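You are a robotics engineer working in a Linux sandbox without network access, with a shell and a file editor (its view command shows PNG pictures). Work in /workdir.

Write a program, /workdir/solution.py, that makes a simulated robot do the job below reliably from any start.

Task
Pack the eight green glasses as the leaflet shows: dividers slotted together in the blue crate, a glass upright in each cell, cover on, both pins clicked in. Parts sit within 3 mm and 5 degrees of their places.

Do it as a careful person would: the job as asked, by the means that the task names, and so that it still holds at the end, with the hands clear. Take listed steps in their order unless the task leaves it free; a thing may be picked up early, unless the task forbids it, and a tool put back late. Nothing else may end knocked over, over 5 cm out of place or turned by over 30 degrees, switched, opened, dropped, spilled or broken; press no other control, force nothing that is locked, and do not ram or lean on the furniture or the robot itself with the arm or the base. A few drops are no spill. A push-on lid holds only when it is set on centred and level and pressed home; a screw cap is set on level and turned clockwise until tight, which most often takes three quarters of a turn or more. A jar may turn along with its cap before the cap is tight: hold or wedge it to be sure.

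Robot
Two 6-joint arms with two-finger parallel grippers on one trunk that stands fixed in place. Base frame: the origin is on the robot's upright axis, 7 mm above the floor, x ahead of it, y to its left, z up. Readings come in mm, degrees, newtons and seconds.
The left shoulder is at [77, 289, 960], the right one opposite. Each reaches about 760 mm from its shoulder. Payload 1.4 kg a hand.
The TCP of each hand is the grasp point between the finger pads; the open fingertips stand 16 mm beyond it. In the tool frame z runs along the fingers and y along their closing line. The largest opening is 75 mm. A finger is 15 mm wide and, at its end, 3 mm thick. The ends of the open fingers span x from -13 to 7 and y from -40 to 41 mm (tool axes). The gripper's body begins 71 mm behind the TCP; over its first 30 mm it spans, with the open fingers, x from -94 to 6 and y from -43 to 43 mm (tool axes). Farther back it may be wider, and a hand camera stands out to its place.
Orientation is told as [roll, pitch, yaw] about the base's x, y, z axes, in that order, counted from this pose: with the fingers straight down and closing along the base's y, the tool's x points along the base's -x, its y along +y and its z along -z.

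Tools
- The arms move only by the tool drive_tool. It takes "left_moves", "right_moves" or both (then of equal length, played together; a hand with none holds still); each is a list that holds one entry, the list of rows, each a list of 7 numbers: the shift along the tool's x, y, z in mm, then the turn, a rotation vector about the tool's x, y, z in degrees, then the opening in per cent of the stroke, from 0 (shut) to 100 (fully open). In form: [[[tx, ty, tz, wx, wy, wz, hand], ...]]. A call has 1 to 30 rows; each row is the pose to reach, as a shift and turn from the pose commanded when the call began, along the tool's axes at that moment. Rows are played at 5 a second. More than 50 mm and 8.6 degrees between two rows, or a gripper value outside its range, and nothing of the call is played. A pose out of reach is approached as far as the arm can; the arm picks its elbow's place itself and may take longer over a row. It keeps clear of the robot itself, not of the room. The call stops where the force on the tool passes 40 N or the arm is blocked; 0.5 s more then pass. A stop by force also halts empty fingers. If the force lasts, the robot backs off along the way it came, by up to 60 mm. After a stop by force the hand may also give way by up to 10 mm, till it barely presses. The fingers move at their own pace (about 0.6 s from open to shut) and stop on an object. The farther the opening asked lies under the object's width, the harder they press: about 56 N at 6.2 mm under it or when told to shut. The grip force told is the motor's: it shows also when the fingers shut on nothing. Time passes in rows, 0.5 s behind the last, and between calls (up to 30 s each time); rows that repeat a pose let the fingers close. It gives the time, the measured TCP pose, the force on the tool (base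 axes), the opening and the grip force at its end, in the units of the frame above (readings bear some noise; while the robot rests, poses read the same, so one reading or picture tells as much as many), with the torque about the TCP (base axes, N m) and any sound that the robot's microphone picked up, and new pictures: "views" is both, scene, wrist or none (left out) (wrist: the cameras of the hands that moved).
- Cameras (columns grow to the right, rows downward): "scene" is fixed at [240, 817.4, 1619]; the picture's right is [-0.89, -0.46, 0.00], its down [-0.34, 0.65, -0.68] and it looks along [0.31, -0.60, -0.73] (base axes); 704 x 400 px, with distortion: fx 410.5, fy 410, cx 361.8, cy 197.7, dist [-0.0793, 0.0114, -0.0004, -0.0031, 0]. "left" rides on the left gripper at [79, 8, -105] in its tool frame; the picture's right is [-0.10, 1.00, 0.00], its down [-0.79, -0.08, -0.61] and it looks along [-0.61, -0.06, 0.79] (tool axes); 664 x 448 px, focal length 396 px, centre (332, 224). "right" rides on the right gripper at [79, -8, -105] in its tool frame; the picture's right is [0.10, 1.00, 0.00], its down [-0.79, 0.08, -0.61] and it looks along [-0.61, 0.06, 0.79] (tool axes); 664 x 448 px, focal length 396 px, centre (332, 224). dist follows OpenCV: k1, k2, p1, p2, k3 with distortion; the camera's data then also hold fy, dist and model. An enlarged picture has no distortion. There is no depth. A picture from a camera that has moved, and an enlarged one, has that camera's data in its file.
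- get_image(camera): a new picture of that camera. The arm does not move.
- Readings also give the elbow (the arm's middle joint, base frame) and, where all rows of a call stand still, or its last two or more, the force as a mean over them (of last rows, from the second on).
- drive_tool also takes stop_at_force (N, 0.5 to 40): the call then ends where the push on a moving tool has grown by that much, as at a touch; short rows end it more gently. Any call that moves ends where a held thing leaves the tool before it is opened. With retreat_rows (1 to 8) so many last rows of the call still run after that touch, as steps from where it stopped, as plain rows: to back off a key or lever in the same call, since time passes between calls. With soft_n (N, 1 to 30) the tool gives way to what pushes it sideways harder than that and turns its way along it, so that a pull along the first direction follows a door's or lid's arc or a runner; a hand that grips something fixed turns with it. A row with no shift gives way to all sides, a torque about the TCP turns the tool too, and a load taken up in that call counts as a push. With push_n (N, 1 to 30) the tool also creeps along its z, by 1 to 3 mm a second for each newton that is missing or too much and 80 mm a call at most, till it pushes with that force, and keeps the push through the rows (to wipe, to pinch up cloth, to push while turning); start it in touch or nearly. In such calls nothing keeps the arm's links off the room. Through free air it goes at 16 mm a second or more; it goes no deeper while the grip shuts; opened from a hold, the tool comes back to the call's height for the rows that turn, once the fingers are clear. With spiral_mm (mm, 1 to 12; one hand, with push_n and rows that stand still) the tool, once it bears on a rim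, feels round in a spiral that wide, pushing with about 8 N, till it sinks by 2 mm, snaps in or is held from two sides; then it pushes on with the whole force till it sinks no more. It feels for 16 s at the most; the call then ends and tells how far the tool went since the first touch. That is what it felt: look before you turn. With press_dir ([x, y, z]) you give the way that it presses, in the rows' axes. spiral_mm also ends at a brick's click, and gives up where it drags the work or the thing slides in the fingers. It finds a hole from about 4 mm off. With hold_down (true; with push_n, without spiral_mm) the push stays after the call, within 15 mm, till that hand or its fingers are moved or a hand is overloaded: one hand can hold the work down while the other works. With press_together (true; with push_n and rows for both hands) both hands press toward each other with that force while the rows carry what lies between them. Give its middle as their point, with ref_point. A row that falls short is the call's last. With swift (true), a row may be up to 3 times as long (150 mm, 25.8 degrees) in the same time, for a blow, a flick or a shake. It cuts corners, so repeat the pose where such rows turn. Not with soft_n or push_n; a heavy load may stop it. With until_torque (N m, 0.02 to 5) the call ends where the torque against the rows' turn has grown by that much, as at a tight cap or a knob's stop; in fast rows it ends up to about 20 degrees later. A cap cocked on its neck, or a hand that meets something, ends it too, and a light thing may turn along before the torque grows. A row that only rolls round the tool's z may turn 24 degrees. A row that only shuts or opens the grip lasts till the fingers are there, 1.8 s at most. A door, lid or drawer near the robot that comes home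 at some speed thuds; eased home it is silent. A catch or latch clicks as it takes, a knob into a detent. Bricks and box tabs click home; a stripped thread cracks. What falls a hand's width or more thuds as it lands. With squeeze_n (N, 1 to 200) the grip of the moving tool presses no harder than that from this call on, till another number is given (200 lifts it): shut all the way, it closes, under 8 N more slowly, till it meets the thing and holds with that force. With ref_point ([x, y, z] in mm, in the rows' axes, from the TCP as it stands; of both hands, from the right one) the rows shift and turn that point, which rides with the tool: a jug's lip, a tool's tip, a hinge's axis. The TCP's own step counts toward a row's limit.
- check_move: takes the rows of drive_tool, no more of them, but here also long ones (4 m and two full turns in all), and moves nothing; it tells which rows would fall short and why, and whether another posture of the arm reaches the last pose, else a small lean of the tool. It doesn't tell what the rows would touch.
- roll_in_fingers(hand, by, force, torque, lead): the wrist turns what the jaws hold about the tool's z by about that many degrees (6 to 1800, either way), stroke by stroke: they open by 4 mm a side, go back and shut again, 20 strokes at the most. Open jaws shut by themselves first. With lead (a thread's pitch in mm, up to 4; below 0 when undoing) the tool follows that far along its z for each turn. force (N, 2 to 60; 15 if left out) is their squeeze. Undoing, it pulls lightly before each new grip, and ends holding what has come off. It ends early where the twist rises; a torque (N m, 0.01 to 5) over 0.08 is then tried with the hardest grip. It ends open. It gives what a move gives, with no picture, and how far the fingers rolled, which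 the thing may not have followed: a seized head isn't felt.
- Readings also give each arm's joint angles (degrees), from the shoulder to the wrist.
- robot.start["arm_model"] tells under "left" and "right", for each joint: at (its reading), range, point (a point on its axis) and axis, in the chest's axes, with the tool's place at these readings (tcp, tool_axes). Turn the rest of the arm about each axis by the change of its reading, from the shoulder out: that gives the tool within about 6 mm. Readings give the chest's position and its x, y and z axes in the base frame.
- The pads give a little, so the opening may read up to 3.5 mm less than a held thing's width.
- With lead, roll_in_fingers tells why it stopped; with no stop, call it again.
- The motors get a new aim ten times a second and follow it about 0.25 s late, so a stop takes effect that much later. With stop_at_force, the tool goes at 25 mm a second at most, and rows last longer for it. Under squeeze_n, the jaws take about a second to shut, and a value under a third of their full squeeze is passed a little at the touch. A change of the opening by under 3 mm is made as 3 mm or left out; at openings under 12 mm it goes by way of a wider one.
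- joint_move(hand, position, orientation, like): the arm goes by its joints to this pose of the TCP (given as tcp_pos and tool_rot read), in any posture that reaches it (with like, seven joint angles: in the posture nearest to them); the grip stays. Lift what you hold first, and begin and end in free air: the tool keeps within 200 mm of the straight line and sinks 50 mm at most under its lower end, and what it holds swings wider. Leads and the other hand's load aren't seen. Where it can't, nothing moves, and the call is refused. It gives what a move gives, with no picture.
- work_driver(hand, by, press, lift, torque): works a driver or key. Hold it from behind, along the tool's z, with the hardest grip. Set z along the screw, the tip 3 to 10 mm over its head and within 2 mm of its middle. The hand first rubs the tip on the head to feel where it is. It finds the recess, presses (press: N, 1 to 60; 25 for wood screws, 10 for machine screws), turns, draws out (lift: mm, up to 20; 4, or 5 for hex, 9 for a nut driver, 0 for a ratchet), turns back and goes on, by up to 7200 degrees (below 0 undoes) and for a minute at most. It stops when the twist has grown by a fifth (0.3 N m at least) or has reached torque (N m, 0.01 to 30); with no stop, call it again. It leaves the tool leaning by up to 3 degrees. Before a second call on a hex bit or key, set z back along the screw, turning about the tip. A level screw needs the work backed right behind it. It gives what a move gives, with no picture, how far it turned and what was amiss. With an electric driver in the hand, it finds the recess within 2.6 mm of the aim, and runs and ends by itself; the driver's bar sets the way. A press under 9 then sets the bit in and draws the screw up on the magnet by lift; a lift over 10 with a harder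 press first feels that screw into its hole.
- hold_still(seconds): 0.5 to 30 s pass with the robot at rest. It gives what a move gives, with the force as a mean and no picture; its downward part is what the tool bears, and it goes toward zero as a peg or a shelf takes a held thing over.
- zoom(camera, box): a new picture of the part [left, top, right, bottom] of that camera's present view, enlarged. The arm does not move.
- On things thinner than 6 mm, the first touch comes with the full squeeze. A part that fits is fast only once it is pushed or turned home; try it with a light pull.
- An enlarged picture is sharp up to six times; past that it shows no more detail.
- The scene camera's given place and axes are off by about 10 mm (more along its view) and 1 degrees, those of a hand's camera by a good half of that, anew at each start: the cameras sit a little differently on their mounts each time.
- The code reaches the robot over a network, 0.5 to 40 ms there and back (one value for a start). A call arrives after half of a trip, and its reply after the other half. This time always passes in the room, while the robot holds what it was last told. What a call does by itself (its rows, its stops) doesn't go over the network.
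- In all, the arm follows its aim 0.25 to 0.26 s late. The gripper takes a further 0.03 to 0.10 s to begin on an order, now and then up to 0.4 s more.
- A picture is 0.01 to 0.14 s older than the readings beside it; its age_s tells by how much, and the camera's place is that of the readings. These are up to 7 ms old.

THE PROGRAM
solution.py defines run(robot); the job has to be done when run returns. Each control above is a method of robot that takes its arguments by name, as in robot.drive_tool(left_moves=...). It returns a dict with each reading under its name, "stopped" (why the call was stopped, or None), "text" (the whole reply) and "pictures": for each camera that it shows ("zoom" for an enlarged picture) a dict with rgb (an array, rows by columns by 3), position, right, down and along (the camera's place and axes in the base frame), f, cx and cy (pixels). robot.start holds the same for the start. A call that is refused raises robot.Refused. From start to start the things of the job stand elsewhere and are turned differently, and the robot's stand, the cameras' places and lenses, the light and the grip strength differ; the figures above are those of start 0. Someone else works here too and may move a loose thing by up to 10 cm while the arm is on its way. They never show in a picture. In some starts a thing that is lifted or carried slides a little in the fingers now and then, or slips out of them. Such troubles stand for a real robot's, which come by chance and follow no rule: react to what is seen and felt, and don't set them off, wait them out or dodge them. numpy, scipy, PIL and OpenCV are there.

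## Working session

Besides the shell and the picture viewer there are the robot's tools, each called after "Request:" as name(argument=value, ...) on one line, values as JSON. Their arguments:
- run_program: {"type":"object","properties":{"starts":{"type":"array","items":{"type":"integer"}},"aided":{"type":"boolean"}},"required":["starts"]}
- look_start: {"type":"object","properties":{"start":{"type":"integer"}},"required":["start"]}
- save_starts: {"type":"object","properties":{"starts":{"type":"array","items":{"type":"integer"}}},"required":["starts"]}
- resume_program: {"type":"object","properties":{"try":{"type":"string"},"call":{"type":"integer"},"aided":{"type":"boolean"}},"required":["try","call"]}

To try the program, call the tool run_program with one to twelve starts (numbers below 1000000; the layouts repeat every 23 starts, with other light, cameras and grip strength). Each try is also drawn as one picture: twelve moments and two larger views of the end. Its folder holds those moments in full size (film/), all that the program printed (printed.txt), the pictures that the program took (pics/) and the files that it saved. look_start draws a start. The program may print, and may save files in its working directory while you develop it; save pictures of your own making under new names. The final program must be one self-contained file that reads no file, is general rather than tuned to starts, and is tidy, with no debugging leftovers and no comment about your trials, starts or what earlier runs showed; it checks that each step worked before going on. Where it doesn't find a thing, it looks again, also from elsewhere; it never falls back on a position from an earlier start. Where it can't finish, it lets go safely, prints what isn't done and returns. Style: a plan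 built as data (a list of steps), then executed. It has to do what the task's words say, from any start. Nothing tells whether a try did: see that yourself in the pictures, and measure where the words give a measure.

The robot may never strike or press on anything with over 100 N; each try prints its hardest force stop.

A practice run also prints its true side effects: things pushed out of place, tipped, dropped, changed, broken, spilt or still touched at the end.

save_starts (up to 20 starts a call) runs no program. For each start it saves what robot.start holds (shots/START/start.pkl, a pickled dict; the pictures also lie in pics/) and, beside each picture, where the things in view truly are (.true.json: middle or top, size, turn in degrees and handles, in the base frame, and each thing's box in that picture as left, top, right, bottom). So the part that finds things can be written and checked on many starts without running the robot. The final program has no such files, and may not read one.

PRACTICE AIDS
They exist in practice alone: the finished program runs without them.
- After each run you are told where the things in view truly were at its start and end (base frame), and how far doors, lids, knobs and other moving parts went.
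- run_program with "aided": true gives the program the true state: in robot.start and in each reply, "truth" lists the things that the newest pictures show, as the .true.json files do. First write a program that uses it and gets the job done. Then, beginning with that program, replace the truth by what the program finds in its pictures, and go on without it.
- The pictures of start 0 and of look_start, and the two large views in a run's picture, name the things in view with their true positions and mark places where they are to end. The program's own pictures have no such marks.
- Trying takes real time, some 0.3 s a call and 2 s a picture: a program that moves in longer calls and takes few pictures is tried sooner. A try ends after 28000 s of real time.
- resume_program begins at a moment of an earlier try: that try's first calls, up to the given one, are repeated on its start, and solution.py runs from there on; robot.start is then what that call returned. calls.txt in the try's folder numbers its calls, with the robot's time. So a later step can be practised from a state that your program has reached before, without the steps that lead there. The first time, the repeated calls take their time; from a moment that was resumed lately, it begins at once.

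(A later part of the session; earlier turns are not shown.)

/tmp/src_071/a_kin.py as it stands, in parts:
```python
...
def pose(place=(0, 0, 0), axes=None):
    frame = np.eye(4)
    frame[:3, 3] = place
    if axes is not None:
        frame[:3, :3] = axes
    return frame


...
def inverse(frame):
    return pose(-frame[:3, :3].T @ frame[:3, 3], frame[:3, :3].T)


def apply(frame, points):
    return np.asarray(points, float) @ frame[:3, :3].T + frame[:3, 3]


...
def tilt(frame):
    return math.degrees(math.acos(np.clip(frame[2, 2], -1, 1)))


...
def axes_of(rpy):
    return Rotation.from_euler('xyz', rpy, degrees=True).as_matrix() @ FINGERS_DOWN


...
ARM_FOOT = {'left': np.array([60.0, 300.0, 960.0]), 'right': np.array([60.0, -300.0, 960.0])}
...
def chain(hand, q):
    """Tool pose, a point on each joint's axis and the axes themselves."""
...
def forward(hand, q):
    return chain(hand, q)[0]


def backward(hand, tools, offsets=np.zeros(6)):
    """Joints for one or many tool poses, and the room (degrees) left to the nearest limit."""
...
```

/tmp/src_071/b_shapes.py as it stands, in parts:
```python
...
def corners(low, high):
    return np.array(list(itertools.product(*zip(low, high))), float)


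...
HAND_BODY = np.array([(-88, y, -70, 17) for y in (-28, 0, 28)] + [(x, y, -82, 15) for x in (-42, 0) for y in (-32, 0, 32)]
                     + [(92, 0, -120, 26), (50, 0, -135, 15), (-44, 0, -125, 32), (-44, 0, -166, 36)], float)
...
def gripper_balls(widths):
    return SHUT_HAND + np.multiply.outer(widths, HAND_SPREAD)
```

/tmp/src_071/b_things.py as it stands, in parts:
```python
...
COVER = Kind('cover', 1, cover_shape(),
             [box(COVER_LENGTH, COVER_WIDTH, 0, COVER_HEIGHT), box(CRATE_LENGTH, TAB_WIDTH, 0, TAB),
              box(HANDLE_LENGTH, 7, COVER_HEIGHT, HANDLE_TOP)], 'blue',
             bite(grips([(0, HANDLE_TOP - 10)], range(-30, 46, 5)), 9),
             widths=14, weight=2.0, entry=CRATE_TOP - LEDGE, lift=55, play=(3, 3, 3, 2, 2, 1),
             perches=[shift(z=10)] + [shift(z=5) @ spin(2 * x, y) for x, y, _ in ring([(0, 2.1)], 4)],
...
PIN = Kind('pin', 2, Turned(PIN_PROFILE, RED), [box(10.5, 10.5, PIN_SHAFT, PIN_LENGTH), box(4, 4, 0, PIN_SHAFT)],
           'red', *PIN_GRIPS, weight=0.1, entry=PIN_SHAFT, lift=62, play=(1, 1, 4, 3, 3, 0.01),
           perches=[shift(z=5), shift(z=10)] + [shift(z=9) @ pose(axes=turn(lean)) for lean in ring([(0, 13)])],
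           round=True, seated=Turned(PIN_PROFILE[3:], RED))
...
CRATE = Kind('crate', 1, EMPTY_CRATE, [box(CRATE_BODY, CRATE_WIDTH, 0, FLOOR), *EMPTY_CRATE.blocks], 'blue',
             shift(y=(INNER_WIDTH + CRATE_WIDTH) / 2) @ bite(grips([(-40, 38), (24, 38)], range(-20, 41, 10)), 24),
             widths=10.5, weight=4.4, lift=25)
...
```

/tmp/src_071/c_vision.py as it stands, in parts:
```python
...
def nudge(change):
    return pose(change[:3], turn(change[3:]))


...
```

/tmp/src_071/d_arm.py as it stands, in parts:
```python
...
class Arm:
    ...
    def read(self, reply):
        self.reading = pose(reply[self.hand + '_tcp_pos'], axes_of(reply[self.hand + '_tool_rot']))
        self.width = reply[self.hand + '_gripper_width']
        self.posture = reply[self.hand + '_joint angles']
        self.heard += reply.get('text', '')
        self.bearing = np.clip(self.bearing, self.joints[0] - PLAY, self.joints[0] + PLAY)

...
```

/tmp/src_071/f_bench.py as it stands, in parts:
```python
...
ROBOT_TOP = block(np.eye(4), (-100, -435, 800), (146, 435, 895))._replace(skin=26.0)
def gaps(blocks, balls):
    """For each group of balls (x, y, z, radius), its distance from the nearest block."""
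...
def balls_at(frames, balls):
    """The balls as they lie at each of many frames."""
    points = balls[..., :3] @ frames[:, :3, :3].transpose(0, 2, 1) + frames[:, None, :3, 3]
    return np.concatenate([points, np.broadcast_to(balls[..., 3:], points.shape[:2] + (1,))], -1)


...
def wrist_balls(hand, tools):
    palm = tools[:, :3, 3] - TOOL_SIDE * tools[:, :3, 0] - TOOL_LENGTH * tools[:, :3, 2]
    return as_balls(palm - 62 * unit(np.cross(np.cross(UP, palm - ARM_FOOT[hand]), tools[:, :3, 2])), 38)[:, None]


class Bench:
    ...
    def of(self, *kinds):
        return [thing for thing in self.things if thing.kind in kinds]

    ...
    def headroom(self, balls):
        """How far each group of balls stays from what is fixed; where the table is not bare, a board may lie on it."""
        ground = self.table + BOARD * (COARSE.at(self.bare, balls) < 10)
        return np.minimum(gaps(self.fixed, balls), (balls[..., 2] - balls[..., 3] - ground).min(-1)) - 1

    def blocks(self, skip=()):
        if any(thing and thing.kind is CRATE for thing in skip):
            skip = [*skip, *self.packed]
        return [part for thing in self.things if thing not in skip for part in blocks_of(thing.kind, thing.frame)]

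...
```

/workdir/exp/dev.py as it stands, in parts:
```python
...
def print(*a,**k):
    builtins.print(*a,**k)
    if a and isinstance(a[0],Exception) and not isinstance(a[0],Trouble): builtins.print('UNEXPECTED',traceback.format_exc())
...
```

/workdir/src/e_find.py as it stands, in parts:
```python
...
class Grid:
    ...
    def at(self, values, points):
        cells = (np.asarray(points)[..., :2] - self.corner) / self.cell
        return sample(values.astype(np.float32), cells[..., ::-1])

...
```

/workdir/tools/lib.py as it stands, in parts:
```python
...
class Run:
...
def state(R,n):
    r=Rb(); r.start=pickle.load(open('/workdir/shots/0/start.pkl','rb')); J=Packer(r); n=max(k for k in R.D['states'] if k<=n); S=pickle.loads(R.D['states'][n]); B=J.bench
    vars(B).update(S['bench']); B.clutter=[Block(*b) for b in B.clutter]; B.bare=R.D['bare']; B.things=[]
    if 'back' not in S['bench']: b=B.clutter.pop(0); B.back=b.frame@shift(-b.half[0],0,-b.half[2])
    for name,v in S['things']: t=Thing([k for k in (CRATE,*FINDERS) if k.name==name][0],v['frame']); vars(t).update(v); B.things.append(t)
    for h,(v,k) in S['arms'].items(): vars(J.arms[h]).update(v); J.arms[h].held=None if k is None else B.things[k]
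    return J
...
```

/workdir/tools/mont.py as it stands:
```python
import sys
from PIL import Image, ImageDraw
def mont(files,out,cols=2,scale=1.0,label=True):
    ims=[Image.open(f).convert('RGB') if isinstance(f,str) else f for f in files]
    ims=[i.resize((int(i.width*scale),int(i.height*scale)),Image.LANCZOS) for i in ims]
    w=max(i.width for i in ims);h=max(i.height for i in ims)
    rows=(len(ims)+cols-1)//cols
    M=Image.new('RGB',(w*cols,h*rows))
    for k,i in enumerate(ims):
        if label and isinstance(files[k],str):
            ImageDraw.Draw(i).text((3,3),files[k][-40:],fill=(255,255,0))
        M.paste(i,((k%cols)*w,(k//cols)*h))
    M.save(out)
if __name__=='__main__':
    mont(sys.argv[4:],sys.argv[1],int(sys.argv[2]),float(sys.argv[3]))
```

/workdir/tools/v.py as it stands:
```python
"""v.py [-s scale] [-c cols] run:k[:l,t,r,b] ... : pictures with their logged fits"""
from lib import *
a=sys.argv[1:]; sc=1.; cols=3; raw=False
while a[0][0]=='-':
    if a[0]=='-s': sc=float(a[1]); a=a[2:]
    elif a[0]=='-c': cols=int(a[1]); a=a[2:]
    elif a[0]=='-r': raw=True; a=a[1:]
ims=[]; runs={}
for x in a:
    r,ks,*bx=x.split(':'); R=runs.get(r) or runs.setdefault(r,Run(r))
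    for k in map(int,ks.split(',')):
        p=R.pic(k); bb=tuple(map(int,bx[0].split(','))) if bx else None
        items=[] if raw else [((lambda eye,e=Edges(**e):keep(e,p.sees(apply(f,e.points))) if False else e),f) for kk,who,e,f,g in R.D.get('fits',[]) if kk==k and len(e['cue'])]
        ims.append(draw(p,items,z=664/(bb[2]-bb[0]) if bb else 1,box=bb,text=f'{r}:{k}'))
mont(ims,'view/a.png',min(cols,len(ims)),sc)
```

```bash
cd /workdir && cat src/d_arm.py; cat > /tmp/t7.py <<'E'
exec(open('/workdir/tools/lib.py').read())
R=Run('runs/071_start139')
for n in list(range(592,600))+list(range(602,608)):
    name,kw,r=R.D['calls'][n-1]
    print(n,name,{k:(len(v[0]),np.round(v[0][-1],1).tolist()) if 'moves' in k else v for k,v in kw.items()},r.get('right_tcp_pos'),r.get('right_tool_rot'),r.get('right_ft_force'),r.get('right_joint angles'),[l for l in r.get('text','').split('\n') if not l.startswith(('left','right','chest','time'))])
E
python3 /tmp/t7.py
```

```text
# ---------------------------------------------------------------- one arm

class Trouble(Exception):
    """A step did not go as planned."""


STIFFNESS = np.radians([80.0, 80.0, 80.0, 10.0, 10.0, 10.0])  # N m per degree
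FRICTION = np.array([0.24, 0.33, 0.22, 0.16, 0.18, 0.18])  # degrees by which each joint trails its command
PLAY = 0.14  # degrees to either side by which the first joint's motor turns before the arm follows
# What makes the hand lie elsewhere than it is read: the foot's shift and tilt, the joints' offsets,
# the sag of three joints under their load, the first joint's play and the fingers' seat.
USUAL_ERRORS = np.r_[np.zeros(11), 0.03, 0.05, 0.25, -1.0, np.zeros(6)]
ERROR_SPREAD = np.r_[[5.0] * 3, [0.6] * 2, [1.0] * 3, [3.0] * 3, 0.02, 0.03, 0.15, 0.25, [1.0] * 3, [0.4] * 3]
Sighting = namedtuple('Sighting', 'joints lag crate weight')


def weight_torques(hand, joints):
    """The arm's own weight on shoulder, elbow and wrist, in N m."""
    _, at, axes = chain(hand, joints)
    places = np.array([(at[1] + at[2]) / 2, (at[2] + at[3]) / 2, 0.25 * at[3] + 0.75 * at[4] - 55 * axes[4],
                       at[4] + 55 * axes[5]])
    weights = np.array([1.47, 0.98, 0.47, 1.1]) * 0.00981
    out = np.array([axes[1, 1], -axes[1, 0], 0.0])
    return np.array([weights[k:] @ (places[k:] - at[k + 1]) @ out for k in range(3)])


def true_pose(hand, joints, lag, errors):
    true = joints + errors[5:11] + np.clip(lag, -0.35, 0.35) * np.r_[errors[14], [-0.08] * 5]
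    true[1:4] += errors[11:14] * weight_torques(hand, joints)
    foot = pose(ARM_FOOT[hand] + errors[:3], turn((errors[3], errors[4], 0))) @ pose(-ARM_FOOT[hand])
    return foot @ forward(hand, true) @ nudge(errors[15:])


def camera_pose(data):
    left, _, right = np.linalg.svd(np.array([data['right'], data['down'], data['along']]).T)
    return pose(data['position'], left @ right)


def eased(length):
    """Shares of a way that is `length` full rows long, with a gentle start and end."""
    steps = np.r_[0.4, np.ones(max(0, math.ceil(length - 1.1))), 0.5, 0.2] if length > 0.6 else np.ones(1)
    return np.cumsum(steps) / steps.sum()


class Arm:
    """Moves one hand to true poses in the room and takes its pictures."""

    def __init__(self, robot, hand):
        self.robot, self.hand = robot, hand
        self.errors, self.room = USUAL_ERRORS.copy(), np.eye(4)
        self.heard, self.bearing = '', 0.0
        self.read(robot.start)
        self.aim, self.opening = self.reading, self.width
        self.told_mount = inverse(self.reading) @ camera_pose(robot.start['pictures'][hand])
        self.mount = self.told_mount
        self.greys = []
        self.held = None
        self.grasp = self.hold = np.eye(4)  # the held thing's pose in the hand: as last seen well, and as last seen

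    def read(self, reply):
        self.reading = pose(reply[self.hand + '_tcp_pos'], axes_of(reply[self.hand + '_tool_rot']))
        self.width = reply[self.hand + '_gripper_width']
        self.posture = reply[self.hand + '_joint angles']
        self.heard += reply.get('text', '')
        self.bearing = np.clip(self.bearing, self.joints[0] - PLAY, self.joints[0] + PLAY)

    @property
    def joints(self):
        return backward(self.hand, self.reading)[0]

    @property
    def lag(self):
        """How far the first joint trails its motor, and the other motors their commands."""
        joints = self.joints
        return np.r_[joints[0] - self.bearing, backward(self.hand, self.aim)[0][1:] - joints[1:]]

    @property
    def tool(self):
        return self.room @ true_pose(self.hand, self.joints, self.lag, self.errors)

    @property
    def holding(self):
        return self.held is not None and self.width > 0.4 * self.held.kind.widths.min()

    def tool_at(self, joints):
        return self.room @ true_pose(self.hand, joints, np.zeros(6), self.errors)

    def reach(self, tools):
        """Roughly the joints for many true poses, and the room left to the arm's limits."""
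        foot = self.room @ pose(ARM_FOOT[self.hand] + self.errors[:3], turn((*self.errors[3:5], 0)))
        offsets = self.errors[5:11] + np.r_[0, self.errors[11:14] * [10, 5, 0.5], 0, 0]
        return backward(self.hand, pose(ARM_FOOT[self.hand]) @ inverse(foot) @ tools, offsets)

    def joints_for(self, goal):
        joints = self.reach(goal)[0]
        for _ in range(3):
            joints = joints + self.reach(goal)[0] - self.reach(self.tool_at(joints))[0]
        return joints

    def relax(self):
        """Commands the pose at which the hand is; after that the commanded pose is known exactly."""
        self.aim = self.reading
        with contextlib.suppress(self.robot.Refused):
            self.read(self.robot.joint_move(hand=self.hand, position=self.aim[:3, 3].tolist(),
                                            orientation=rpy_of(self.aim).tolist(), like=list(self.posture)))

    def play(self, aims, **options):
        """Commands these poses, one to a row."""
        path = [self.aim]
        for aim in aims:
            start, step = path[-1], difference(path[-1], aim)
            parts = max(1, math.ceil(max(np.linalg.norm(step[:3]) / 48, np.linalg.norm(step[3:]) / 8.3)))
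            path += [start @ nudge(step * (k + 1) / parts) for k in range(parts)]
        opening = float(np.clip(100 * self.opening / STROKE, 0, 100))
        for first in range(1, len(path), 30):
            rows = [difference(self.aim, aim).tolist() + [opening] for aim in path[first:first + 30]]
            reply = self.robot.drive_tool(**{self.hand + '_moves': [rows]}, **options)
            self.read(reply)
            self.aim = path[first:first + 30][-1]
            if reply['stopped'] or 'out of reach' in reply['text']:
                self.relax()
                if reply['stopped']:
                    raise Trouble(f'the {self.hand} arm was stopped: {reply["stopped"]}')
                break

    def give(self, joints, force, point=(0, 0, 0)):
        """How far the commands must lead the joints for this point of the tool to exert that force."""
        tool, at, axes = chain(self.hand, joints)
        return np.cross(axes, apply(tool, point) - at) @ force / 1000 / STIFFNESS

    def follow(self, way, **options):
        if self.held:
            middle = apply(self.hold, self.held.kind.middle)
            way = [joints + self.give(joints, UP * self.held.kind.weight, middle) for joints in way]
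        self.play([forward(self.hand, joints) for joints in way], **options)

    def slide(self, goal, pace=12.0):
        """Goes straight to a true pose, `pace` mm a row, leading each joint by its friction."""
        start = self.tool
        step = difference(start, goal)
        length = max(np.linalg.norm(step[:3]) / pace, np.linalg.norm(step[3:]) / 5)
        way = np.array([self.joints_for(start @ nudge(step * share)) for share in (0, *eased(length))])
        self.follow(way[1:] + np.clip((way[1:] - way[0]) / 0.1, -1, 1) * FRICTION)

    def misses(self, goal):
        """How far the hand, or each point of what it holds, is from where it would be at this pose."""
        points = apply(self.hold, self.held.kind.hull) if self.held else [(0, 0, 10)]
        return apply(goal, points) - apply(self.tool, points)

    def near(self, goal, within):
        misses = self.misses(goal)
        return np.hypot(*misses.T[:2]).max() < within and abs(misses[:, 2].mean()) < 1.5 * within

    def settle(self, goal, within=0.8, pace=12.0):
        """Goes to a true pose in free air until it is that near to it."""
        extra = np.zeros(3)
        for attempt in range(7):
            if self.near(goal, within + 0.08 * attempt):
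                break
            extra += 0.4 * np.clip(self.misses(goal).mean(0), -3, 3) * (attempt > 0)
            self.slide(pose(extra) @ goal, pace)

    def home_in(self, see_goal, within):
        """Looks and corrects until a picture shows the hand at the goal that `see_goal` finds in it."""
        for attempt in range(4):
            goal = see_goal(self.picture())
            if self.near(goal, within * (1.2 + 0.3 * attempt)):
                break
            self.settle(goal, within)
            if not self.near(goal, within + 2):  # something is in the way
                break

    def press(self, force, over=None):
        """Presses straight down with about this force, where the hand is or else right over that pose."""
        joints = self.joints if over is None else self.joints_for(shift(z=(self.tool - over)[2, 3]) @ over)
        lead = self.give(joints, -UP * force, (0, 0, 10))
        start, end = backward(self.hand, self.aim)[0], joints + lead + np.clip(lead, -FRICTION, FRICTION)
        self.follow([start + (end - start) * share for share in (*eased(abs(end - start).max() / 1.2), 1)])

    def grip(self, width, **options):
        rows = 2 + int(abs(width - self.width) / 20)
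        self.opening = width
        self.play([self.aim] * rows, **options)

    def picture(self):
        data = self.robot.get_image(camera=self.hand)['pictures'][self.hand]
        self.reading = camera_pose(data) @ inverse(self.told_mount)
        grey = np.median(np.asarray(data['rgb'])[-10:, 260:400].reshape(-1, 3), 0) + 1.0  # the gripper's body
        self.greys.append(grey / grey.mean())
        picture = Picture(data, self.tool @ self.mount, 1 / np.median(self.greys, 0))
        picture.hide([apply(self.tool, hull) for hull in gripper_hulls(self.width)])
        return picture

    def find_fingers(self):
        """Learns from the open fingers' outline how the camera sits on the hand."""
        picture = self.picture()
        picture.eye, picture.clear[:] = self.told_mount, 1
        edges = finger_edges(self.width)
        for offset in sorted(lattice(*box(15, 15, -10, 10), 5), key=np.linalg.norm):
            guess = pose(self.told_mount[:3, :3] @ (offset * [1, 1, 2]))
            found = fit([picture], lambda eye: edges, guess, (8, 8, 8, 0.3, 0.3, 0.3), (16, 10, 6, 3, 2))
            if found.share > 0.82:
                self.mount = inverse(found.frame) @ self.told_mount
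                return True
        return False

    def sighting(self, seen, spread):
        """A record of the crate's pose in the camera's frame, from where the arm is now."""
        spread = spread * 0.5 + np.diag([0.3, 0.3, 0.3, 0.06, 0.06, 0.06]) ** 2
        return Sighting(self.joints, self.lag, self.mount @ seen, np.linalg.cholesky(np.linalg.inv(spread)).T)

    def calibrate(self, sightings):
        """Finds the arm's errors with which all sightings show one level crate; gives it and their misses."""
        def seen(errors):
            return [true_pose(self.hand, s.joints, s.lag, errors) @ s.crate for s in sightings]

        first = levelled(seen(self.errors)[-1])

        def crate(x):
            return first @ nudge([*x[-4:-1], 0, 0, x[-1]])

        def misses(x):
            return [difference(facing(crate(x), frame), frame) for frame in seen(USUAL_ERRORS + x[:-4] * ERROR_SPREAD)]

        def cost(x):
            return np.concatenate([s.weight @ miss for s, miss in zip(sightings, misses(x))] + [x[:-4]])

        def lengths(costs):
            return np.linalg.norm(costs[:6 * len(sightings)].reshape(-1, 6), axis=1)

        x = np.r_[(self.errors - USUAL_ERRORS) / ERROR_SPREAD, np.zeros(4)]
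        for robust in (False, False, True, True):
            now = cost(x)
            slopes = np.array([(cost(x + step) - now) / 0.01 for step in 0.01 * np.eye(len(x))]).T
            trust = np.ones(len(now))
            if robust:
                trust[:6 * len(sightings)] = np.repeat(1 / np.hypot(1, lengths(now) / 5), 6)
            x -= np.linalg.lstsq(slopes * trust[:, None], now * trust, rcond=None)[0]
        self.errors = USUAL_ERRORS + x[:-4] * ERROR_SPREAD
        return crate(x), lengths(cost(x))
592 get_image {'camera': 'right'} None None None None ['taken']
593 drive_tool {'right_moves': (11, [-7.5, -25.9, 55.0, -25.7, 6.5, 54.6, 100.0])} [325.1, -342.4, 809.6] [-1.1, 25.6, 3.9] [-1.8, 1.1, 0.6] [-4.8, 43.5, 0.0, 95.0, 66.6, 94.9, -7.9] []
594 get_image {'camera': 'right'} None None None None ['taken']
595 drive_tool {'right_moves': (2, [-4.4, 0.6, 9.0, 0.0, -1.7, -0.2, 39.7])} [324.3, -341.8, 799.0] [-0.9, 24.2, 3.7] [1.6, -0.2, -0.8] [-4.9, 43.5, 0.0, 97.0, 63.3, 94.4, -7.9] []
596 drive_tool {'right_moves': (4, [-5.0, -0.3, 16.4, -0.3, 0.4, 0.0, 39.7])} [323.3, -342.1, 783.6] [-0.7, 24.2, 3.6] [0.0, 0.8, 0.7] [-5.1, 45.4, 0.0, 97.9, 60.6, 94.3, -8.0] []
597 drive_tool {'right_moves': (6, [-11.8, -0.8, 27.4, 0.3, 0.0, 0.0, 39.7])} [322.3, -342.9, 769.3] [-0.4, 25.1, 4.1] [-1.2, 0.5, 9.1] [-5.2, 48.1, 0.0, 97.4, 59.2, 94.3, -8.4] []
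598 drive_tool {'right_moves': (2, [0.0, 0.0, 0.0, 0.0, 0.0, 0.0, 47.2])} [322.6, -345.3, 769.3] [-1.1, 25.0, 3.9] [-1.0, -0.4, 7.2] [-5.3, 48.1, 0.0, 97.4, 59.1, 95.0, -8.4] []
599 drive_tool {'right_moves': (6, [23.8, -1.4, -60.1, 0.6, 0.2, -0.4, 47.2])} [323.3, -343.8, 813.4] [-1.1, 25.2, 4.1] [-0.9, 0.1, -2.0] [-5.0, 42.4, 0.0, 95.9, 66.6, 95.0, -8.3] []
602 drive_tool {'right_moves': (8, [-5.7, 4.7, 11.3, 14.2, 21.4, -25.4, 100.0])} [326.4, -341.8, 810.8] [-0.8, 25.3, 2.0] [-2.2, -0.3, -0.5] [-5.4, 43.5, 0.0, 94.5, 67.0, 94.0, -6.7] []
603 get_image {'camera': 'right'} None None None None ['taken']
604 drive_tool {'right_moves': (2, [-3.8, 0.5, 10.1, 1.2, 0.5, -2.2, 41.2])} [325.6, -341.6, 802.0] [-0.8, 25.6, 4.6] [0.2, -0.3, 0.8] [-4.6, 44.6, 0.0, 95.2, 65.5, 94.7, -8.3] []
605 drive_tool {'right_moves': (4, [-5.9, 1.0, 15.9, 0.2, 0.4, -0.3, 41.2])} [324.2, -340.7, 784.6] [-1.0, 26.0, 5.1] [0.2, 0.2, 0.8] [-4.2, 46.9, 0.0, 95.9, 62.7, 95.1, -8.4] []
606 drive_tool {'right_moves': (6, [-12.5, -1.6, 27.2, -0.3, 0.0, 0.5, 41.2])} [323.8, -342.2, 770.8] [-0.8, 26.6, 5.1] [-0.4, 0.5, 9.2] [-4.5, 49.4, 0.0, 95.4, 61.3, 95.1, -8.7] []
607 drive_tool {'right_moves': (2, [0.0, 0.0, 0.0, 0.0, 0.0, 0.0, 49.1])} [323.6, -344.7, 771.1] [-1.4, 27.1, 5.0] [-0.3, -0.3, 8.3] [-4.7, 49.7, 0.0, 95.0, 61.8, 95.7, -8.6] []
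```

```bash
cd /workdir && python3 tools/v.py 139:184,185,187,189; cat > /tmp/t7.py <<'E'
exec(open('/workdir/tools/lib.py').read())
R=Run('runs/071_start139'); J=state(R,592); B=J.bench; a=J.arms['right']
print(B.table,[ (t.middle,tilt(t.frame)) for t in B.of(PIN)])
for n in (597,606):
    r=R.D['calls'][n-1][2]; a.read(r); a.aim=a.reading; T=a.tool; print(T[:3,3],'tips z',apply(T,[(-13,0,16),(7,0,16)])[:,2]-B.table,'headroom',B.headroom(balls_at(T[None],HAND_BODY)),'wrist',gaps([ROBOT_TOP],wrist_balls('right',T[None])),wrist_balls('right',T[None]))
for k in (184,186,188): print([(t['centre'],t['tilt']) for t in R.P[k]['truth'] if 'pin' in t['name']])
E
python3 /tmp/t7.py; cat src/a_kin.py | tail -62
```

```text
737.7282666803933 [(array([ 275.08, -373.77,  743.15]), 87.70405586706231), (array([ 316.48, -351.39,  745.07]), 67.45735059425766)]
[ 325.3  -349.27  772.54] tips z [14.66 23.73] headroom [31.12] wrist [162.] [[[ 493.64 -333.98  873.39   38.  ]]]
[ 326.91 -349.76  774.22] tips z [16.23 25.77] headroom [29.96] wrist [162.] [[[ 497.48 -331.05  870.63   38.  ]]]
[([316.0, -344.0, 747.0], 67), ([276.0, -366.0, 746.0], 87)]
[([316.0, -344.0, 747.0], 67), ([276.0, -366.0, 746.0], 87)]
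[([316.0, -344.0, 747.0], 67), ([276.0, -366.0, 746.0], 87)]


# ---------------------------------------------------------------- kinematics
# Joints, in degrees: bearing, shoulder, elbow, wrist pitch, wrist yaw, roll.

HANDS = ('left', 'right')
ARM_FOOT = {'left': np.array([60.0, 300.0, 960.0]), 'right': np.array([60.0, -300.0, 960.0])}
SHOULDER, UPPER_ARM, FOREARM, WRIST, TOOL_SIDE, TOOL_LENGTH = 20.0, 264.0, 252.24, 74.0, 44.0, 166.3
ELBOW_BEND = 13.76
JOINT_LOW = np.array([-148.0, -88.0, 2.0, -88.0, -88.0, -118.0])
JOINT_HIGH = np.array([148.0, 118.0, 175.0, 88.0, 88.0, 118.0])


def nearest_hand(point):
    return 'left' if point[1] > 0 else 'right'


def chain(hand, q):
    """Tool pose, a point on each joint's axis and the axes themselves."""
    a, s, e, p, w, r = np.radians(q)
    out = np.array([math.cos(a), math.sin(a), 0.0])
    side = np.array([-out[1], out[0], 0.0])

    def link(angle):
        return out * math.sin(angle) + UP * math.cos(angle)

    shoulder = ARM_FOOT[hand] + SHOULDER * out
    elbow = shoulder + UPPER_ARM * link(s)
    wrist = elbow + FOREARM * link(s + e - math.radians(ELBOW_BEND))
    along, across = link(s + e + p), link(s + e + p + math.pi / 2)
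    palm = wrist + WRIST * along
    z = along * math.cos(w) - side * math.sin(w)
    y = side * math.cos(w) + along * math.sin(w)
    x, y = across * math.cos(r) + y * math.sin(r), y * math.cos(r) - across * math.sin(r)
    tool = pose(palm + TOOL_SIDE * x + TOOL_LENGTH * z, np.array([x, y, z]).T)
    return (tool, np.array([ARM_FOOT[hand], shoulder, elbow, wrist, palm, palm]),
            np.array([UP, side, side, side, across, z]))


def forward(hand, q):
    return chain(hand, q)[0]


def backward(hand, tools, offsets=np.zeros(6)):
    """Joints for one or many tool poses, and the room (degrees) left to the nearest limit."""
    x, y, z, place = (tools[..., :3, k] for k in range(4))
    palm = place - TOOL_SIDE * x - TOOL_LENGTH * z - ARM_FOOT[hand]
    a = np.arctan2(palm[..., 1], palm[..., 0])
    c, s = np.cos(a), np.sin(a)
    pitch = np.arctan2(z[..., 0] * c + z[..., 1] * s, z[..., 2]) % (2 * np.pi)
    w = np.arcsin(np.clip(z[..., 0] * s - z[..., 1] * c, -1, 1))
    r = np.arctan2(x[..., 1] * c - x[..., 0] * s, y[..., 1] * c - y[..., 0] * s)
    out = np.hypot(palm[..., 0], palm[..., 1]) - SHOULDER - WRIST * np.sin(pitch)
    high = palm[..., 2] - WRIST * np.cos(pitch)
    cosine = (out ** 2 + high ** 2 - UPPER_ARM ** 2 - FOREARM ** 2) / (2 * UPPER_ARM * FOREARM)
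    bend = np.arccos(np.clip(cosine, -1, 1))
    shoulder = np.arctan2(out, high) - np.arctan2(FOREARM * np.sin(bend), UPPER_ARM + FOREARM * np.cos(bend))
    elbow = bend + math.radians(ELBOW_BEND)
    q = np.degrees(np.stack([a, shoulder, elbow, pitch - shoulder - elbow, w, r], -1)) - offsets
    room = np.minimum(q - JOINT_LOW, JOINT_HIGH - q).min(-1)
    stretch = np.where(cosine < 1, np.degrees(bend), (1 - cosine) * 100) - offsets[2] - 12.0
    return q, np.minimum(room, stretch)
```

View /workdir/view/a.png

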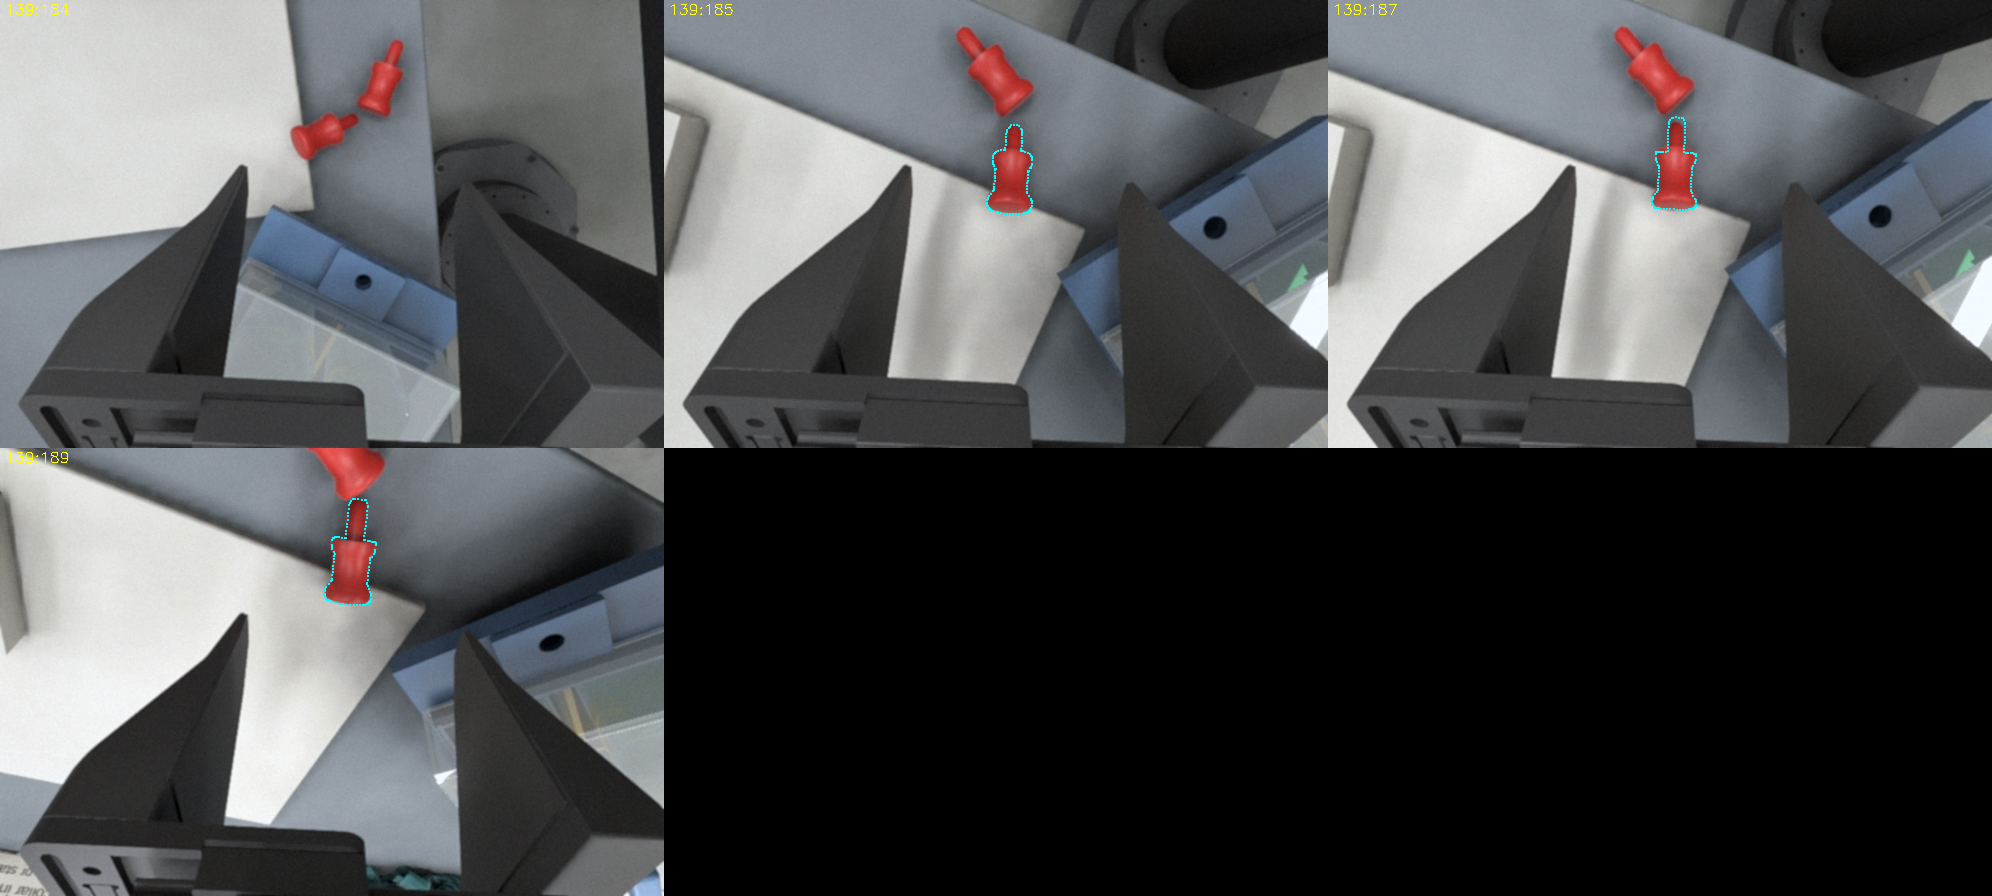

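```bash
cd /workdir && sed -n '/^STROKE/,$p' src/b_shapes.py | head -70; cat > /tmp/t7.py <<'E'
exec(open('/workdir/tools/lib.py').read())
R=Run('runs/071_start139'); J=state(R,592); B=J.bench; a=J.arms['right']
pin=B.of(PIN)[1]
for n in (597,598,606,607):
    r=R.D['calls'][n-1][2]; a.read(r); a.aim=a.reading; T=a.tool
    G=gripper_balls(a.width); W=balls_at(T[None],G)[0]
    g=gaps(B.blocks([pin]),W[:,None]); k=np.argsort(g)[:3]; print(n,a.width,[(G[i].round(1).tolist(),round(g[i],1)) for i in k])
    for t in B.of(COVER,CRATE):
        P=np.concatenate([apply(t.frame,corners(np.array(l,float),np.array(h,float))) for l,h in t.kind.bulk]); L=apply(inverse(T),P); o=np.argsort(np.linalg.norm(L-[-30,0,-60],axis=1))[:4]; print('   ',t.kind.name,L[o].round().tolist())
E
python3 /tmp/t7.py
```

```text
STROKE = 75.0


def finger_edges(width):
    groups = [line(a, b, (0, 1, 1), BRIGHT, 0.5 if k == 0 else 1.5)
              for k, (a, b) in enumerate(zip(FINGER_FRONT[:4], FINGER_FRONT[1:5]))]
    groups += [line(a, b, (-1, -1, 1), BRIGHT, 1.5) for a, b in zip(FINGER_BACK[:4], FINGER_BACK[1:5])]
    edges = join(groups)
    return mirrored(edges._replace(points=edges.points + [0, width / 2, 0]), 1)


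def gripper_hulls(width):
    """Convex pieces of the gripper that its own camera sees."""
    pieces = [np.r_[FINGER_FRONT[:4], FINGER_BACK[:4]], np.r_[FINGER_FRONT[3:], FINGER_BACK[3:], [(12.4, 0, -67)]]]
    hulls = [(piece + [0, width / 2, 0]) * [1, sign, 1] for piece in pieces for sign in (1, -1)]
    return hulls + [corners((-20, width / 2 - 36, -80), (12.6, width / 2 + 19, -67.5)),
                    corners((-20, -35, -85), (13.4, 44, -77))]


def hand_balls():
    """The shut hand as balls (x, y, z, radius) in the tool frame, and how each moves as the hand opens."""
    balls, spread = [], []
    for z in (15, 10, 4, -4, -12, -22, -35, -50, -65):
        front, thick = (np.interp(-z, -FINGER_FRONT[1:, 2], FINGER_FRONT[1:, k]) for k in (0, 1))
        back = np.interp(-z, -FINGER_BACK[1:, 2], FINGER_BACK[1:, 0])
        for x, y, sign in itertools.product((front, (2 * front + back) / 3, back), (0, thick), (1, -1)):
            balls.append((x, sign * y, z, 0))
            spread.append((0, sign / 2, 0, 0))
    return np.r_[balls, HAND_BODY], np.r_[spread, 0 * HAND_BODY]


HAND_BODY = np.array([(-88, y, -70, 17) for y in (-28, 0, 28)] + [(x, y, -82, 15) for x in (-42, 0) for y in (-32, 0, 32)]
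                     + [(92, 0, -120, 26), (50, 0, -135, 15), (-44, 0, -125, 32), (-44, 0, -166, 36)], float)
SHUT_HAND, HAND_SPREAD = hand_balls()


def gripper_balls(widths):
    return SHUT_HAND + np.multiply.outer(widths, HAND_SPREAD)
597 29.4 [([-33.5, 22.8, -22.0, 0.0], np.float64(5.4)), ([-42.0, 32.0, -82.0, 15.0], np.float64(7.1)), ([-27.1, 20.5, -12.0, 0.0], np.float64(12.2))]
    crate [[-36.0, 27.0, -19.0], [-41.0, 27.0, -8.0], [-57.0, 45.0, -29.0], [-57.0, 45.0, -29.0]]
    cover [[-39.0, 47.0, -66.0], [-57.0, 47.0, -30.0], [-9.0, 63.0, -10.0], [-11.0, 63.0, -6.0]]
598 35.3 [([-33.5, 25.8, -22.0, 0.0], np.float64(4.9)), ([-42.0, 32.0, -82.0, 15.0], np.float64(8.1)), ([-33.5, 17.6, -22.0, 0.0], np.float64(11.9))]
    crate [[-36.0, 29.0, -19.0], [-41.0, 29.0, -8.0], [-57.0, 47.0, -30.0], [-57.0, 47.0, -30.0]]
    cover [[-39.0, 49.0, -67.0], [-57.0, 49.0, -30.0], [-9.0, 65.0, -10.0], [-11.0, 65.0, -7.0]]
606 30.8 [([-33.5, 23.5, -22.0, 0.0], np.float64(5.5)), ([-42.0, 32.0, -82.0, 15.0], np.float64(7.6)), ([-27.1, 21.2, -12.0, 0.0], np.float64(11.1))]
    crate [[-35.0, 27.0, -18.0], [-41.0, 27.0, -7.0], [-56.0, 45.0, -29.0], [-56.0, 45.0, -29.0]]
    cover [[-37.0, 47.0, -65.0], [-56.0, 46.0, -29.0], [-9.0, 63.0, -8.0], [-11.0, 63.0, -5.0]]
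607 36.7 [([-33.5, 26.5, -22.0, 0.0], np.float64(4.7)), ([-42.0, 32.0, -82.0, 15.0], np.float64(8.1)), ([-27.1, 24.1, -12.0, 0.0], np.float64(10.8))]
    crate [[-35.0, 29.0, -18.0], [-41.0, 29.0, -8.0], [-56.0, 46.0, -30.0], [-56.0, 46.0, -30.0]]
    cover [[-37.0, 48.0, -66.0], [-57.0, 48.0, -30.0], [-10.0, 65.0, -9.0], [-12.0, 65.0, -5.0]]
```

```bash
cd /workdir && sed -n 360,392p runs/071_start143/out.txt | cut -c1-200; cat > /tmp/t7.py <<'E'
exec(open('/workdir/tools/lib.py').read())
R=Run('runs/071_start143')
for n in list(range(516,550)):
    name,kw,r=R.D['calls'][n-1]
    if name=='get_image': continue
    T=pose(r['left_tcp_pos'],axes_of(r['left_tool_rot'])); q=backward('left',T)[0]
    print(n,name,r.get('left_tcp_pos'),r.get('left_ft_force'),q.round(),r['left_elbow'],[l[:80] for l in r.get('text','').split('\n') if not l.startswith(('left','right','chest','time'))])
E
python3 /tmp/t7.py
```

```text
[507 672s p164] CARRY cover 1 call 507 cpu 43
[510 680s p165] ROUTE call 510 cpu 44
[512 684s p166]   fit see_crate 0.94 389 [-1.1  0.2  1.  -0.2 -0.1 -0. ]
[512 684s p166] TAKE left cover [434.9 274.5 777.8] tilt 0 lean 10 cost 0.6 grip 8
[514 686s p167]   fit see_thing 1.00 174 [-2.6 -0.9  0.  -0.1 -0.4 -0.1]
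[518 691s p168]   fit see_thing 0.97 134 [ 0.1 -0.5 -0.  -0.   0.   0. ]
[519 692s p168] take -> width 13.6 lag [ 0.1  0.2  0.2  0.  -0.  -0.1]
[521 694s p169]   fit see_held 0.97 112 [-0.2  0.1 -0.6 -0.1 -0.5 -0.3]
[521 694s p169] see_held -> width 13.6 true-est [-2.6 -0.2 -1.1] yaw -0.1 tilt 0/0.5
[523 698s p170]   fit see_held 0.93 107 [ 0.  -0.  -0.1  0.  -0.2  0.1]
[523 698s p170] see_held -> width 13.6 true-est [-7.8  3.1  1.1] yaw 0.3 tilt 1/0.8
[523 698s p170]   fit see_crate 0.05 10 [-0.   0.   0.1 -0.  -0.   0. ]
[524 705s p170] TEXT drive_tool None the left upper arm leant on something, up to 9 N
[525 705s p170] LOCATE_CRATE right
[527 710s p171]   fit see_crate 0.90 488 [ 1.1  0.8 -1.   0.  -0.3  0.1]
[527 710s p171] locate_crate -> [432.2 -35.3 737. ] 1.877257555135545
[530 720s p172]   fit see_held 0.95 111 [-0.2 -0.  -0.3 -0.2  1.8  0.1]
[530 720s p172] see_held -> width 13.6 true-est [-1.8  0.  -0.7] yaw -0.1 tilt 2/1.8
[530 720s p172]   fit see_crate 0.67 135 [ 0.5 -0.1  0.1 -0.   0.   0.1]
[534 725s p173]   fit see_held 0.98 115 [ 0. -0. -0. -0. -0.  0.]
[534 725s p173] see_held -> width 13.6 true-est [-3.2  1.5 -0.4] yaw -0.1 tilt 0/0.4
[539 728s p174]   fit see_held 0.99 116 [ 0.  0. -0.  0. -0.  0.]
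[539 728s p174] see_held -> width 13.6 true-est [-2.3  2.  -0.9] yaw 0.9 tilt 0/0.2
[547 733s p175]   fit see_held 0.99 116 [-0. -0. -0.  0. -0.  0.]
[547 733s p175] see_held -> width 13.6 true-est [-2.5  1.9 -0.1] yaw 0.0 tilt 0/0.4
[549 736s p175] offer -> True (0, 0, 0) 0.7
[554 744s p176]   fit see_crate 0.99 266 [-1.4 -0.5 -0.  -0.1  0.1  0.1]
[554 744s p176]   fit seat_seen 1.00 234 [-0.   0.  -0.   0.1  0.1 -0. ]
[554 744s p176]   fit seat_seen 1.00 34 [ 0.6 -0.6  0.3 -0.  -0.  -0. ]
[554 744s p176] insert -> TRUE [array([-1.,  1.,  0.,  0.])]
[554 744s p176] LOCATE_CRATE left
[556 746s p177]   fit see_crate 1.00 222 [-0.2 -0.9 -0.3 -0.  -0.1  0. ]
[556 746s p177] locate_crate -> [431.2 -36.8 736.9] 2.0163848509860025
516 drive_tool [440.0, 267.7, 837.9] [-0.3, -0.3, 0.1] [ -3.  27. 104.  34.   3.  -1.] [198.1, 292.0, 1196.1] []
517 drive_tool [441.3, 267.3, 807.9] [-0.5, -0.7, 0.8] [ -3.  30. 106.  29.   3.  -1.] [213.0, 290.9, 1187.9] []
519 drive_tool [441.0, 267.6, 807.4] [0.0, -0.1, 0.7] [ -3.  30. 106.  29.   4.  -1.] [213.0, 290.9, 1187.9] []
520 drive_tool [443.9, 267.1, 862.2] [1.8, 0.2, -3.1] [ -3.  25. 100.  40.   4.  -1.] [192.0, 291.9, 1198.9] []
522 drive_tool [426.8, -53.2, 897.2] [-2.3, 2.2, -3.3] [-41.  54.  43.  69.  -2. -43.] [236.9, 145.0, 1112.9] []
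524 drive_tool [127.4, 549.7, 978.3] [1.2, 0.0, -1.6] [ 75.   5. 100.  74.   0.  -0.] [70.9, 341.1, 1223.1] ['the left upper arm leant on something, up to 9 N']
525 drive_tool [127.4, 549.7, 978.3] [0.4, 0.6, -1.3] [ 75.   5. 100.  74.   0.  -0.] [70.9, 341.1, 1223.1] []
526 drive_tool [127.5, 549.7, 978.3] [-0.1, 0.1, 0.3] [ 75.   5. 100.  74.   0.  -0.] [70.9, 341.1, 1223.1] []
528 drive_tool [127.4, 549.7, 978.3] [-0.2, 0.7, -0.4] [ 75.   5. 100.  74.   0.  -0.] [70.9, 341.1, 1223.1] []
529 drive_tool [394.6, -55.2, 895.1] [-8.8, 7.7, -4.1] [-44.  47.  58.  63.  -3. -46.] [213.3, 153.0, 1140.8] []
531 drive_tool [428.4, -55.7, 895.2] [-3.1, 2.5, -3.9] [-42.  53.  47.  66.  -3. -44.] [232.0, 146.9, 1119.8] []
532 drive_tool [429.7, -54.5, 881.8] [-1.4, 1.9, -2.8] [-42.  53.  49.  64.  -4. -44.] [233.0, 145.9, 1116.8] []
533 drive_tool [428.0, -55.9, 854.2] [-2.1, 0.6, -2.4] [-42.  53.  55.  57.  -4. -44.] [232.0, 145.0, 1117.8] []
535 drive_tool [428.1, -55.7, 852.6] [-8.3, 8.2, -3.1] [-42.  54.  55.  57.  -4. -44.] [232.8, 145.0, 1117.1] []
536 drive_tool [428.9, -54.6, 853.9] [-0.2, 0.4, -2.7] [-42.  54.  55.  58.  -4. -44.] [232.8, 145.0, 1117.1] []
537 drive_tool [429.5, -54.5, 853.4] [6.1, -7.6, -1.0] [-42.  53.  55.  57.  -4. -44.] [232.9, 145.9, 1118.0] []
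538 drive_tool [427.3, -53.9, 852.5] [-0.3, -0.6, -3.9] [-42.  53.  56.  57.  -4. -44.] [232.0, 146.0, 1118.8] []
540 drive_tool [428.9, -55.4, 856.3] [-5.6, 4.8, -2.2] [-42.  53.  55.  58.  -4. -44.] [233.0, 145.9, 1118.2] []
541 drive_tool [428.9, -55.5, 854.4] [0.1, -0.5, -1.2] [-42.  53.  55.  57.  -4. -44.] [233.0, 145.9, 1118.2] []
542 drive_tool [428.8, -54.1, 853.7] [8.3, -7.2, -1.2] [-42.  53.  56.  57.  -4. -44.] [233.0, 145.9, 1118.2] []
543 drive_tool [428.5, -54.5, 852.9] [2.0, -3.0, -0.7] [-42.  53.  56.  57.  -4. -44.] [233.0, 145.9, 1118.2] []
544 drive_tool [427.4, -53.3, 852.5] [-1.4, 0.0, -1.2] [-42.  53.  57.  57.  -4. -44.] [231.9, 147.2, 1120.1] []
545 drive_tool [427.0, -53.4, 852.6] [1.3, -1.5, -1.9] [-42.  53.  57.  57.  -4. -44.] [231.9, 147.2, 1120.1] []
546 drive_tool [428.0, -53.1, 852.8] [-7.2, 6.6, -2.7] [-42.  53.  56.  57.  -4. -44.] [232.1, 146.9, 1119.0] []
548 drive_tool [428.4, -56.3, 840.3] [-1.5, 1.6, -0.3] [-42.  54.  58.  54.  -4. -44.] [233.9, 144.1, 1116.1] []
549 drive_tool [428.4, -56.2, 839.4] [4.7, -3.8, 2.9] [-42.  54.  57.  55.  -4. -44.] [233.9, 144.1, 1114.9] []
```

```bash
cd /workdir && cat > /tmp/t8.py <<'E'
exec(open('/workdir/tools/lib.py').read())
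R=Run('runs/071_start143'); hold=R.P[170]['hold']
r=R.D['calls'][521][2]; A=pose(r['left_tcp_pos'],axes_of(r['left_tool_rot']))
def dist(T):
    q=backward('left',T)[0]; _,at,_=chain('left',q); P=apply(T@hold,COVER.hull); d=at[2]-at[1]; s=np.clip((P-at[1])@d/(d@d),0,1); D=np.linalg.norm(P-at[1]-s[:,None]*d,axis=1); k=D.argmin()
    return q.round(),round(D[k]),round(s[k],2),round(np.hypot(*(P[:,:2]-ARM_FOOT['left'][:2]).T).min())
for row in R.D['calls'][523][1]['left_moves'][0][::2]: print(*dist(A@nudge(row[:6])))
for q in ([75,5,100,75,0,0],[75,20,85,75,0,0],[75,25,75,80,0,0],[75,5,100,75,0,90]): print(*dist(forward('left',q)),forward('left',q)[:3,3])
E
python3 /tmp/t8.py; grep -l "leant" runs/0[4-7]*/out.txt; grep -h "leant" runs/0[4-7]*/out.txt | cut -c1-160; python3 tools/v.py 143:166,170,172
```

```text
[-41.  52.  43.  70.  -2. -43.] 283 0.86 375
[-39.  46.  44.  76.  -2. -42.] 256 0.8 349
[-32.  42.  46.  78.  -2. -40.] 239 0.73 326
[-25.  39.  49.  79.  -2. -37.] 224 0.67 305
[-17.  36.  53.  80.  -2. -34.] 211 0.61 286
[ -9.  33.  56.  81.  -2. -31.] 198 0.56 266
[ -1.  29.  60.  81.  -2. -28.] 184 0.51 246
[  7.  26.  64.  82.  -2. -25.] 170 0.46 225
[ 16.  22.  68.  82.  -2. -21.] 155 0.41 198
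[ 26.  18.  73.  83.  -1. -18.] 140 0.23 170
[ 36.  14.  78.  83.  -1. -14.] 114 0.19 141
[ 46.   9.  83.  84.  -1. -10.] 86 0.16 111
[58.  4. 89. 84. -1. -6.] 59 0.11 82
[70.  1. 96. 83. -1. -2.] 40 0.07 60
[74.  5. 98. 77. -1. -0.] 59 0.0 79
[ 75.   5. 100.  75.   0.   0.] 60 0.0 78 [125.01 542.63 977.24]
[75. 20. 85. 75.  0.  0.] 127 0.07 145 [142.43 607.62 962.32]
[75. 25. 75. 80.  0.  0.] 139 0.19 166 [147.81 627.71 975.51]
[ 75.   5. 100.  75.   0.  90.] 210 0.04 230 [ 93.9  596.52 977.24]
runs/062_start125/out.txt
runs/071_start143/out.txt
[594 774s p178] TEXT drive_tool None the right forearm leant on something, up to 6 N
[595 775s p178] TEXT drive_tool None the right forearm leant on something, up to 6 N
[524 705s p170] TEXT drive_tool None the left upper arm leant on something, up to 9 N
```

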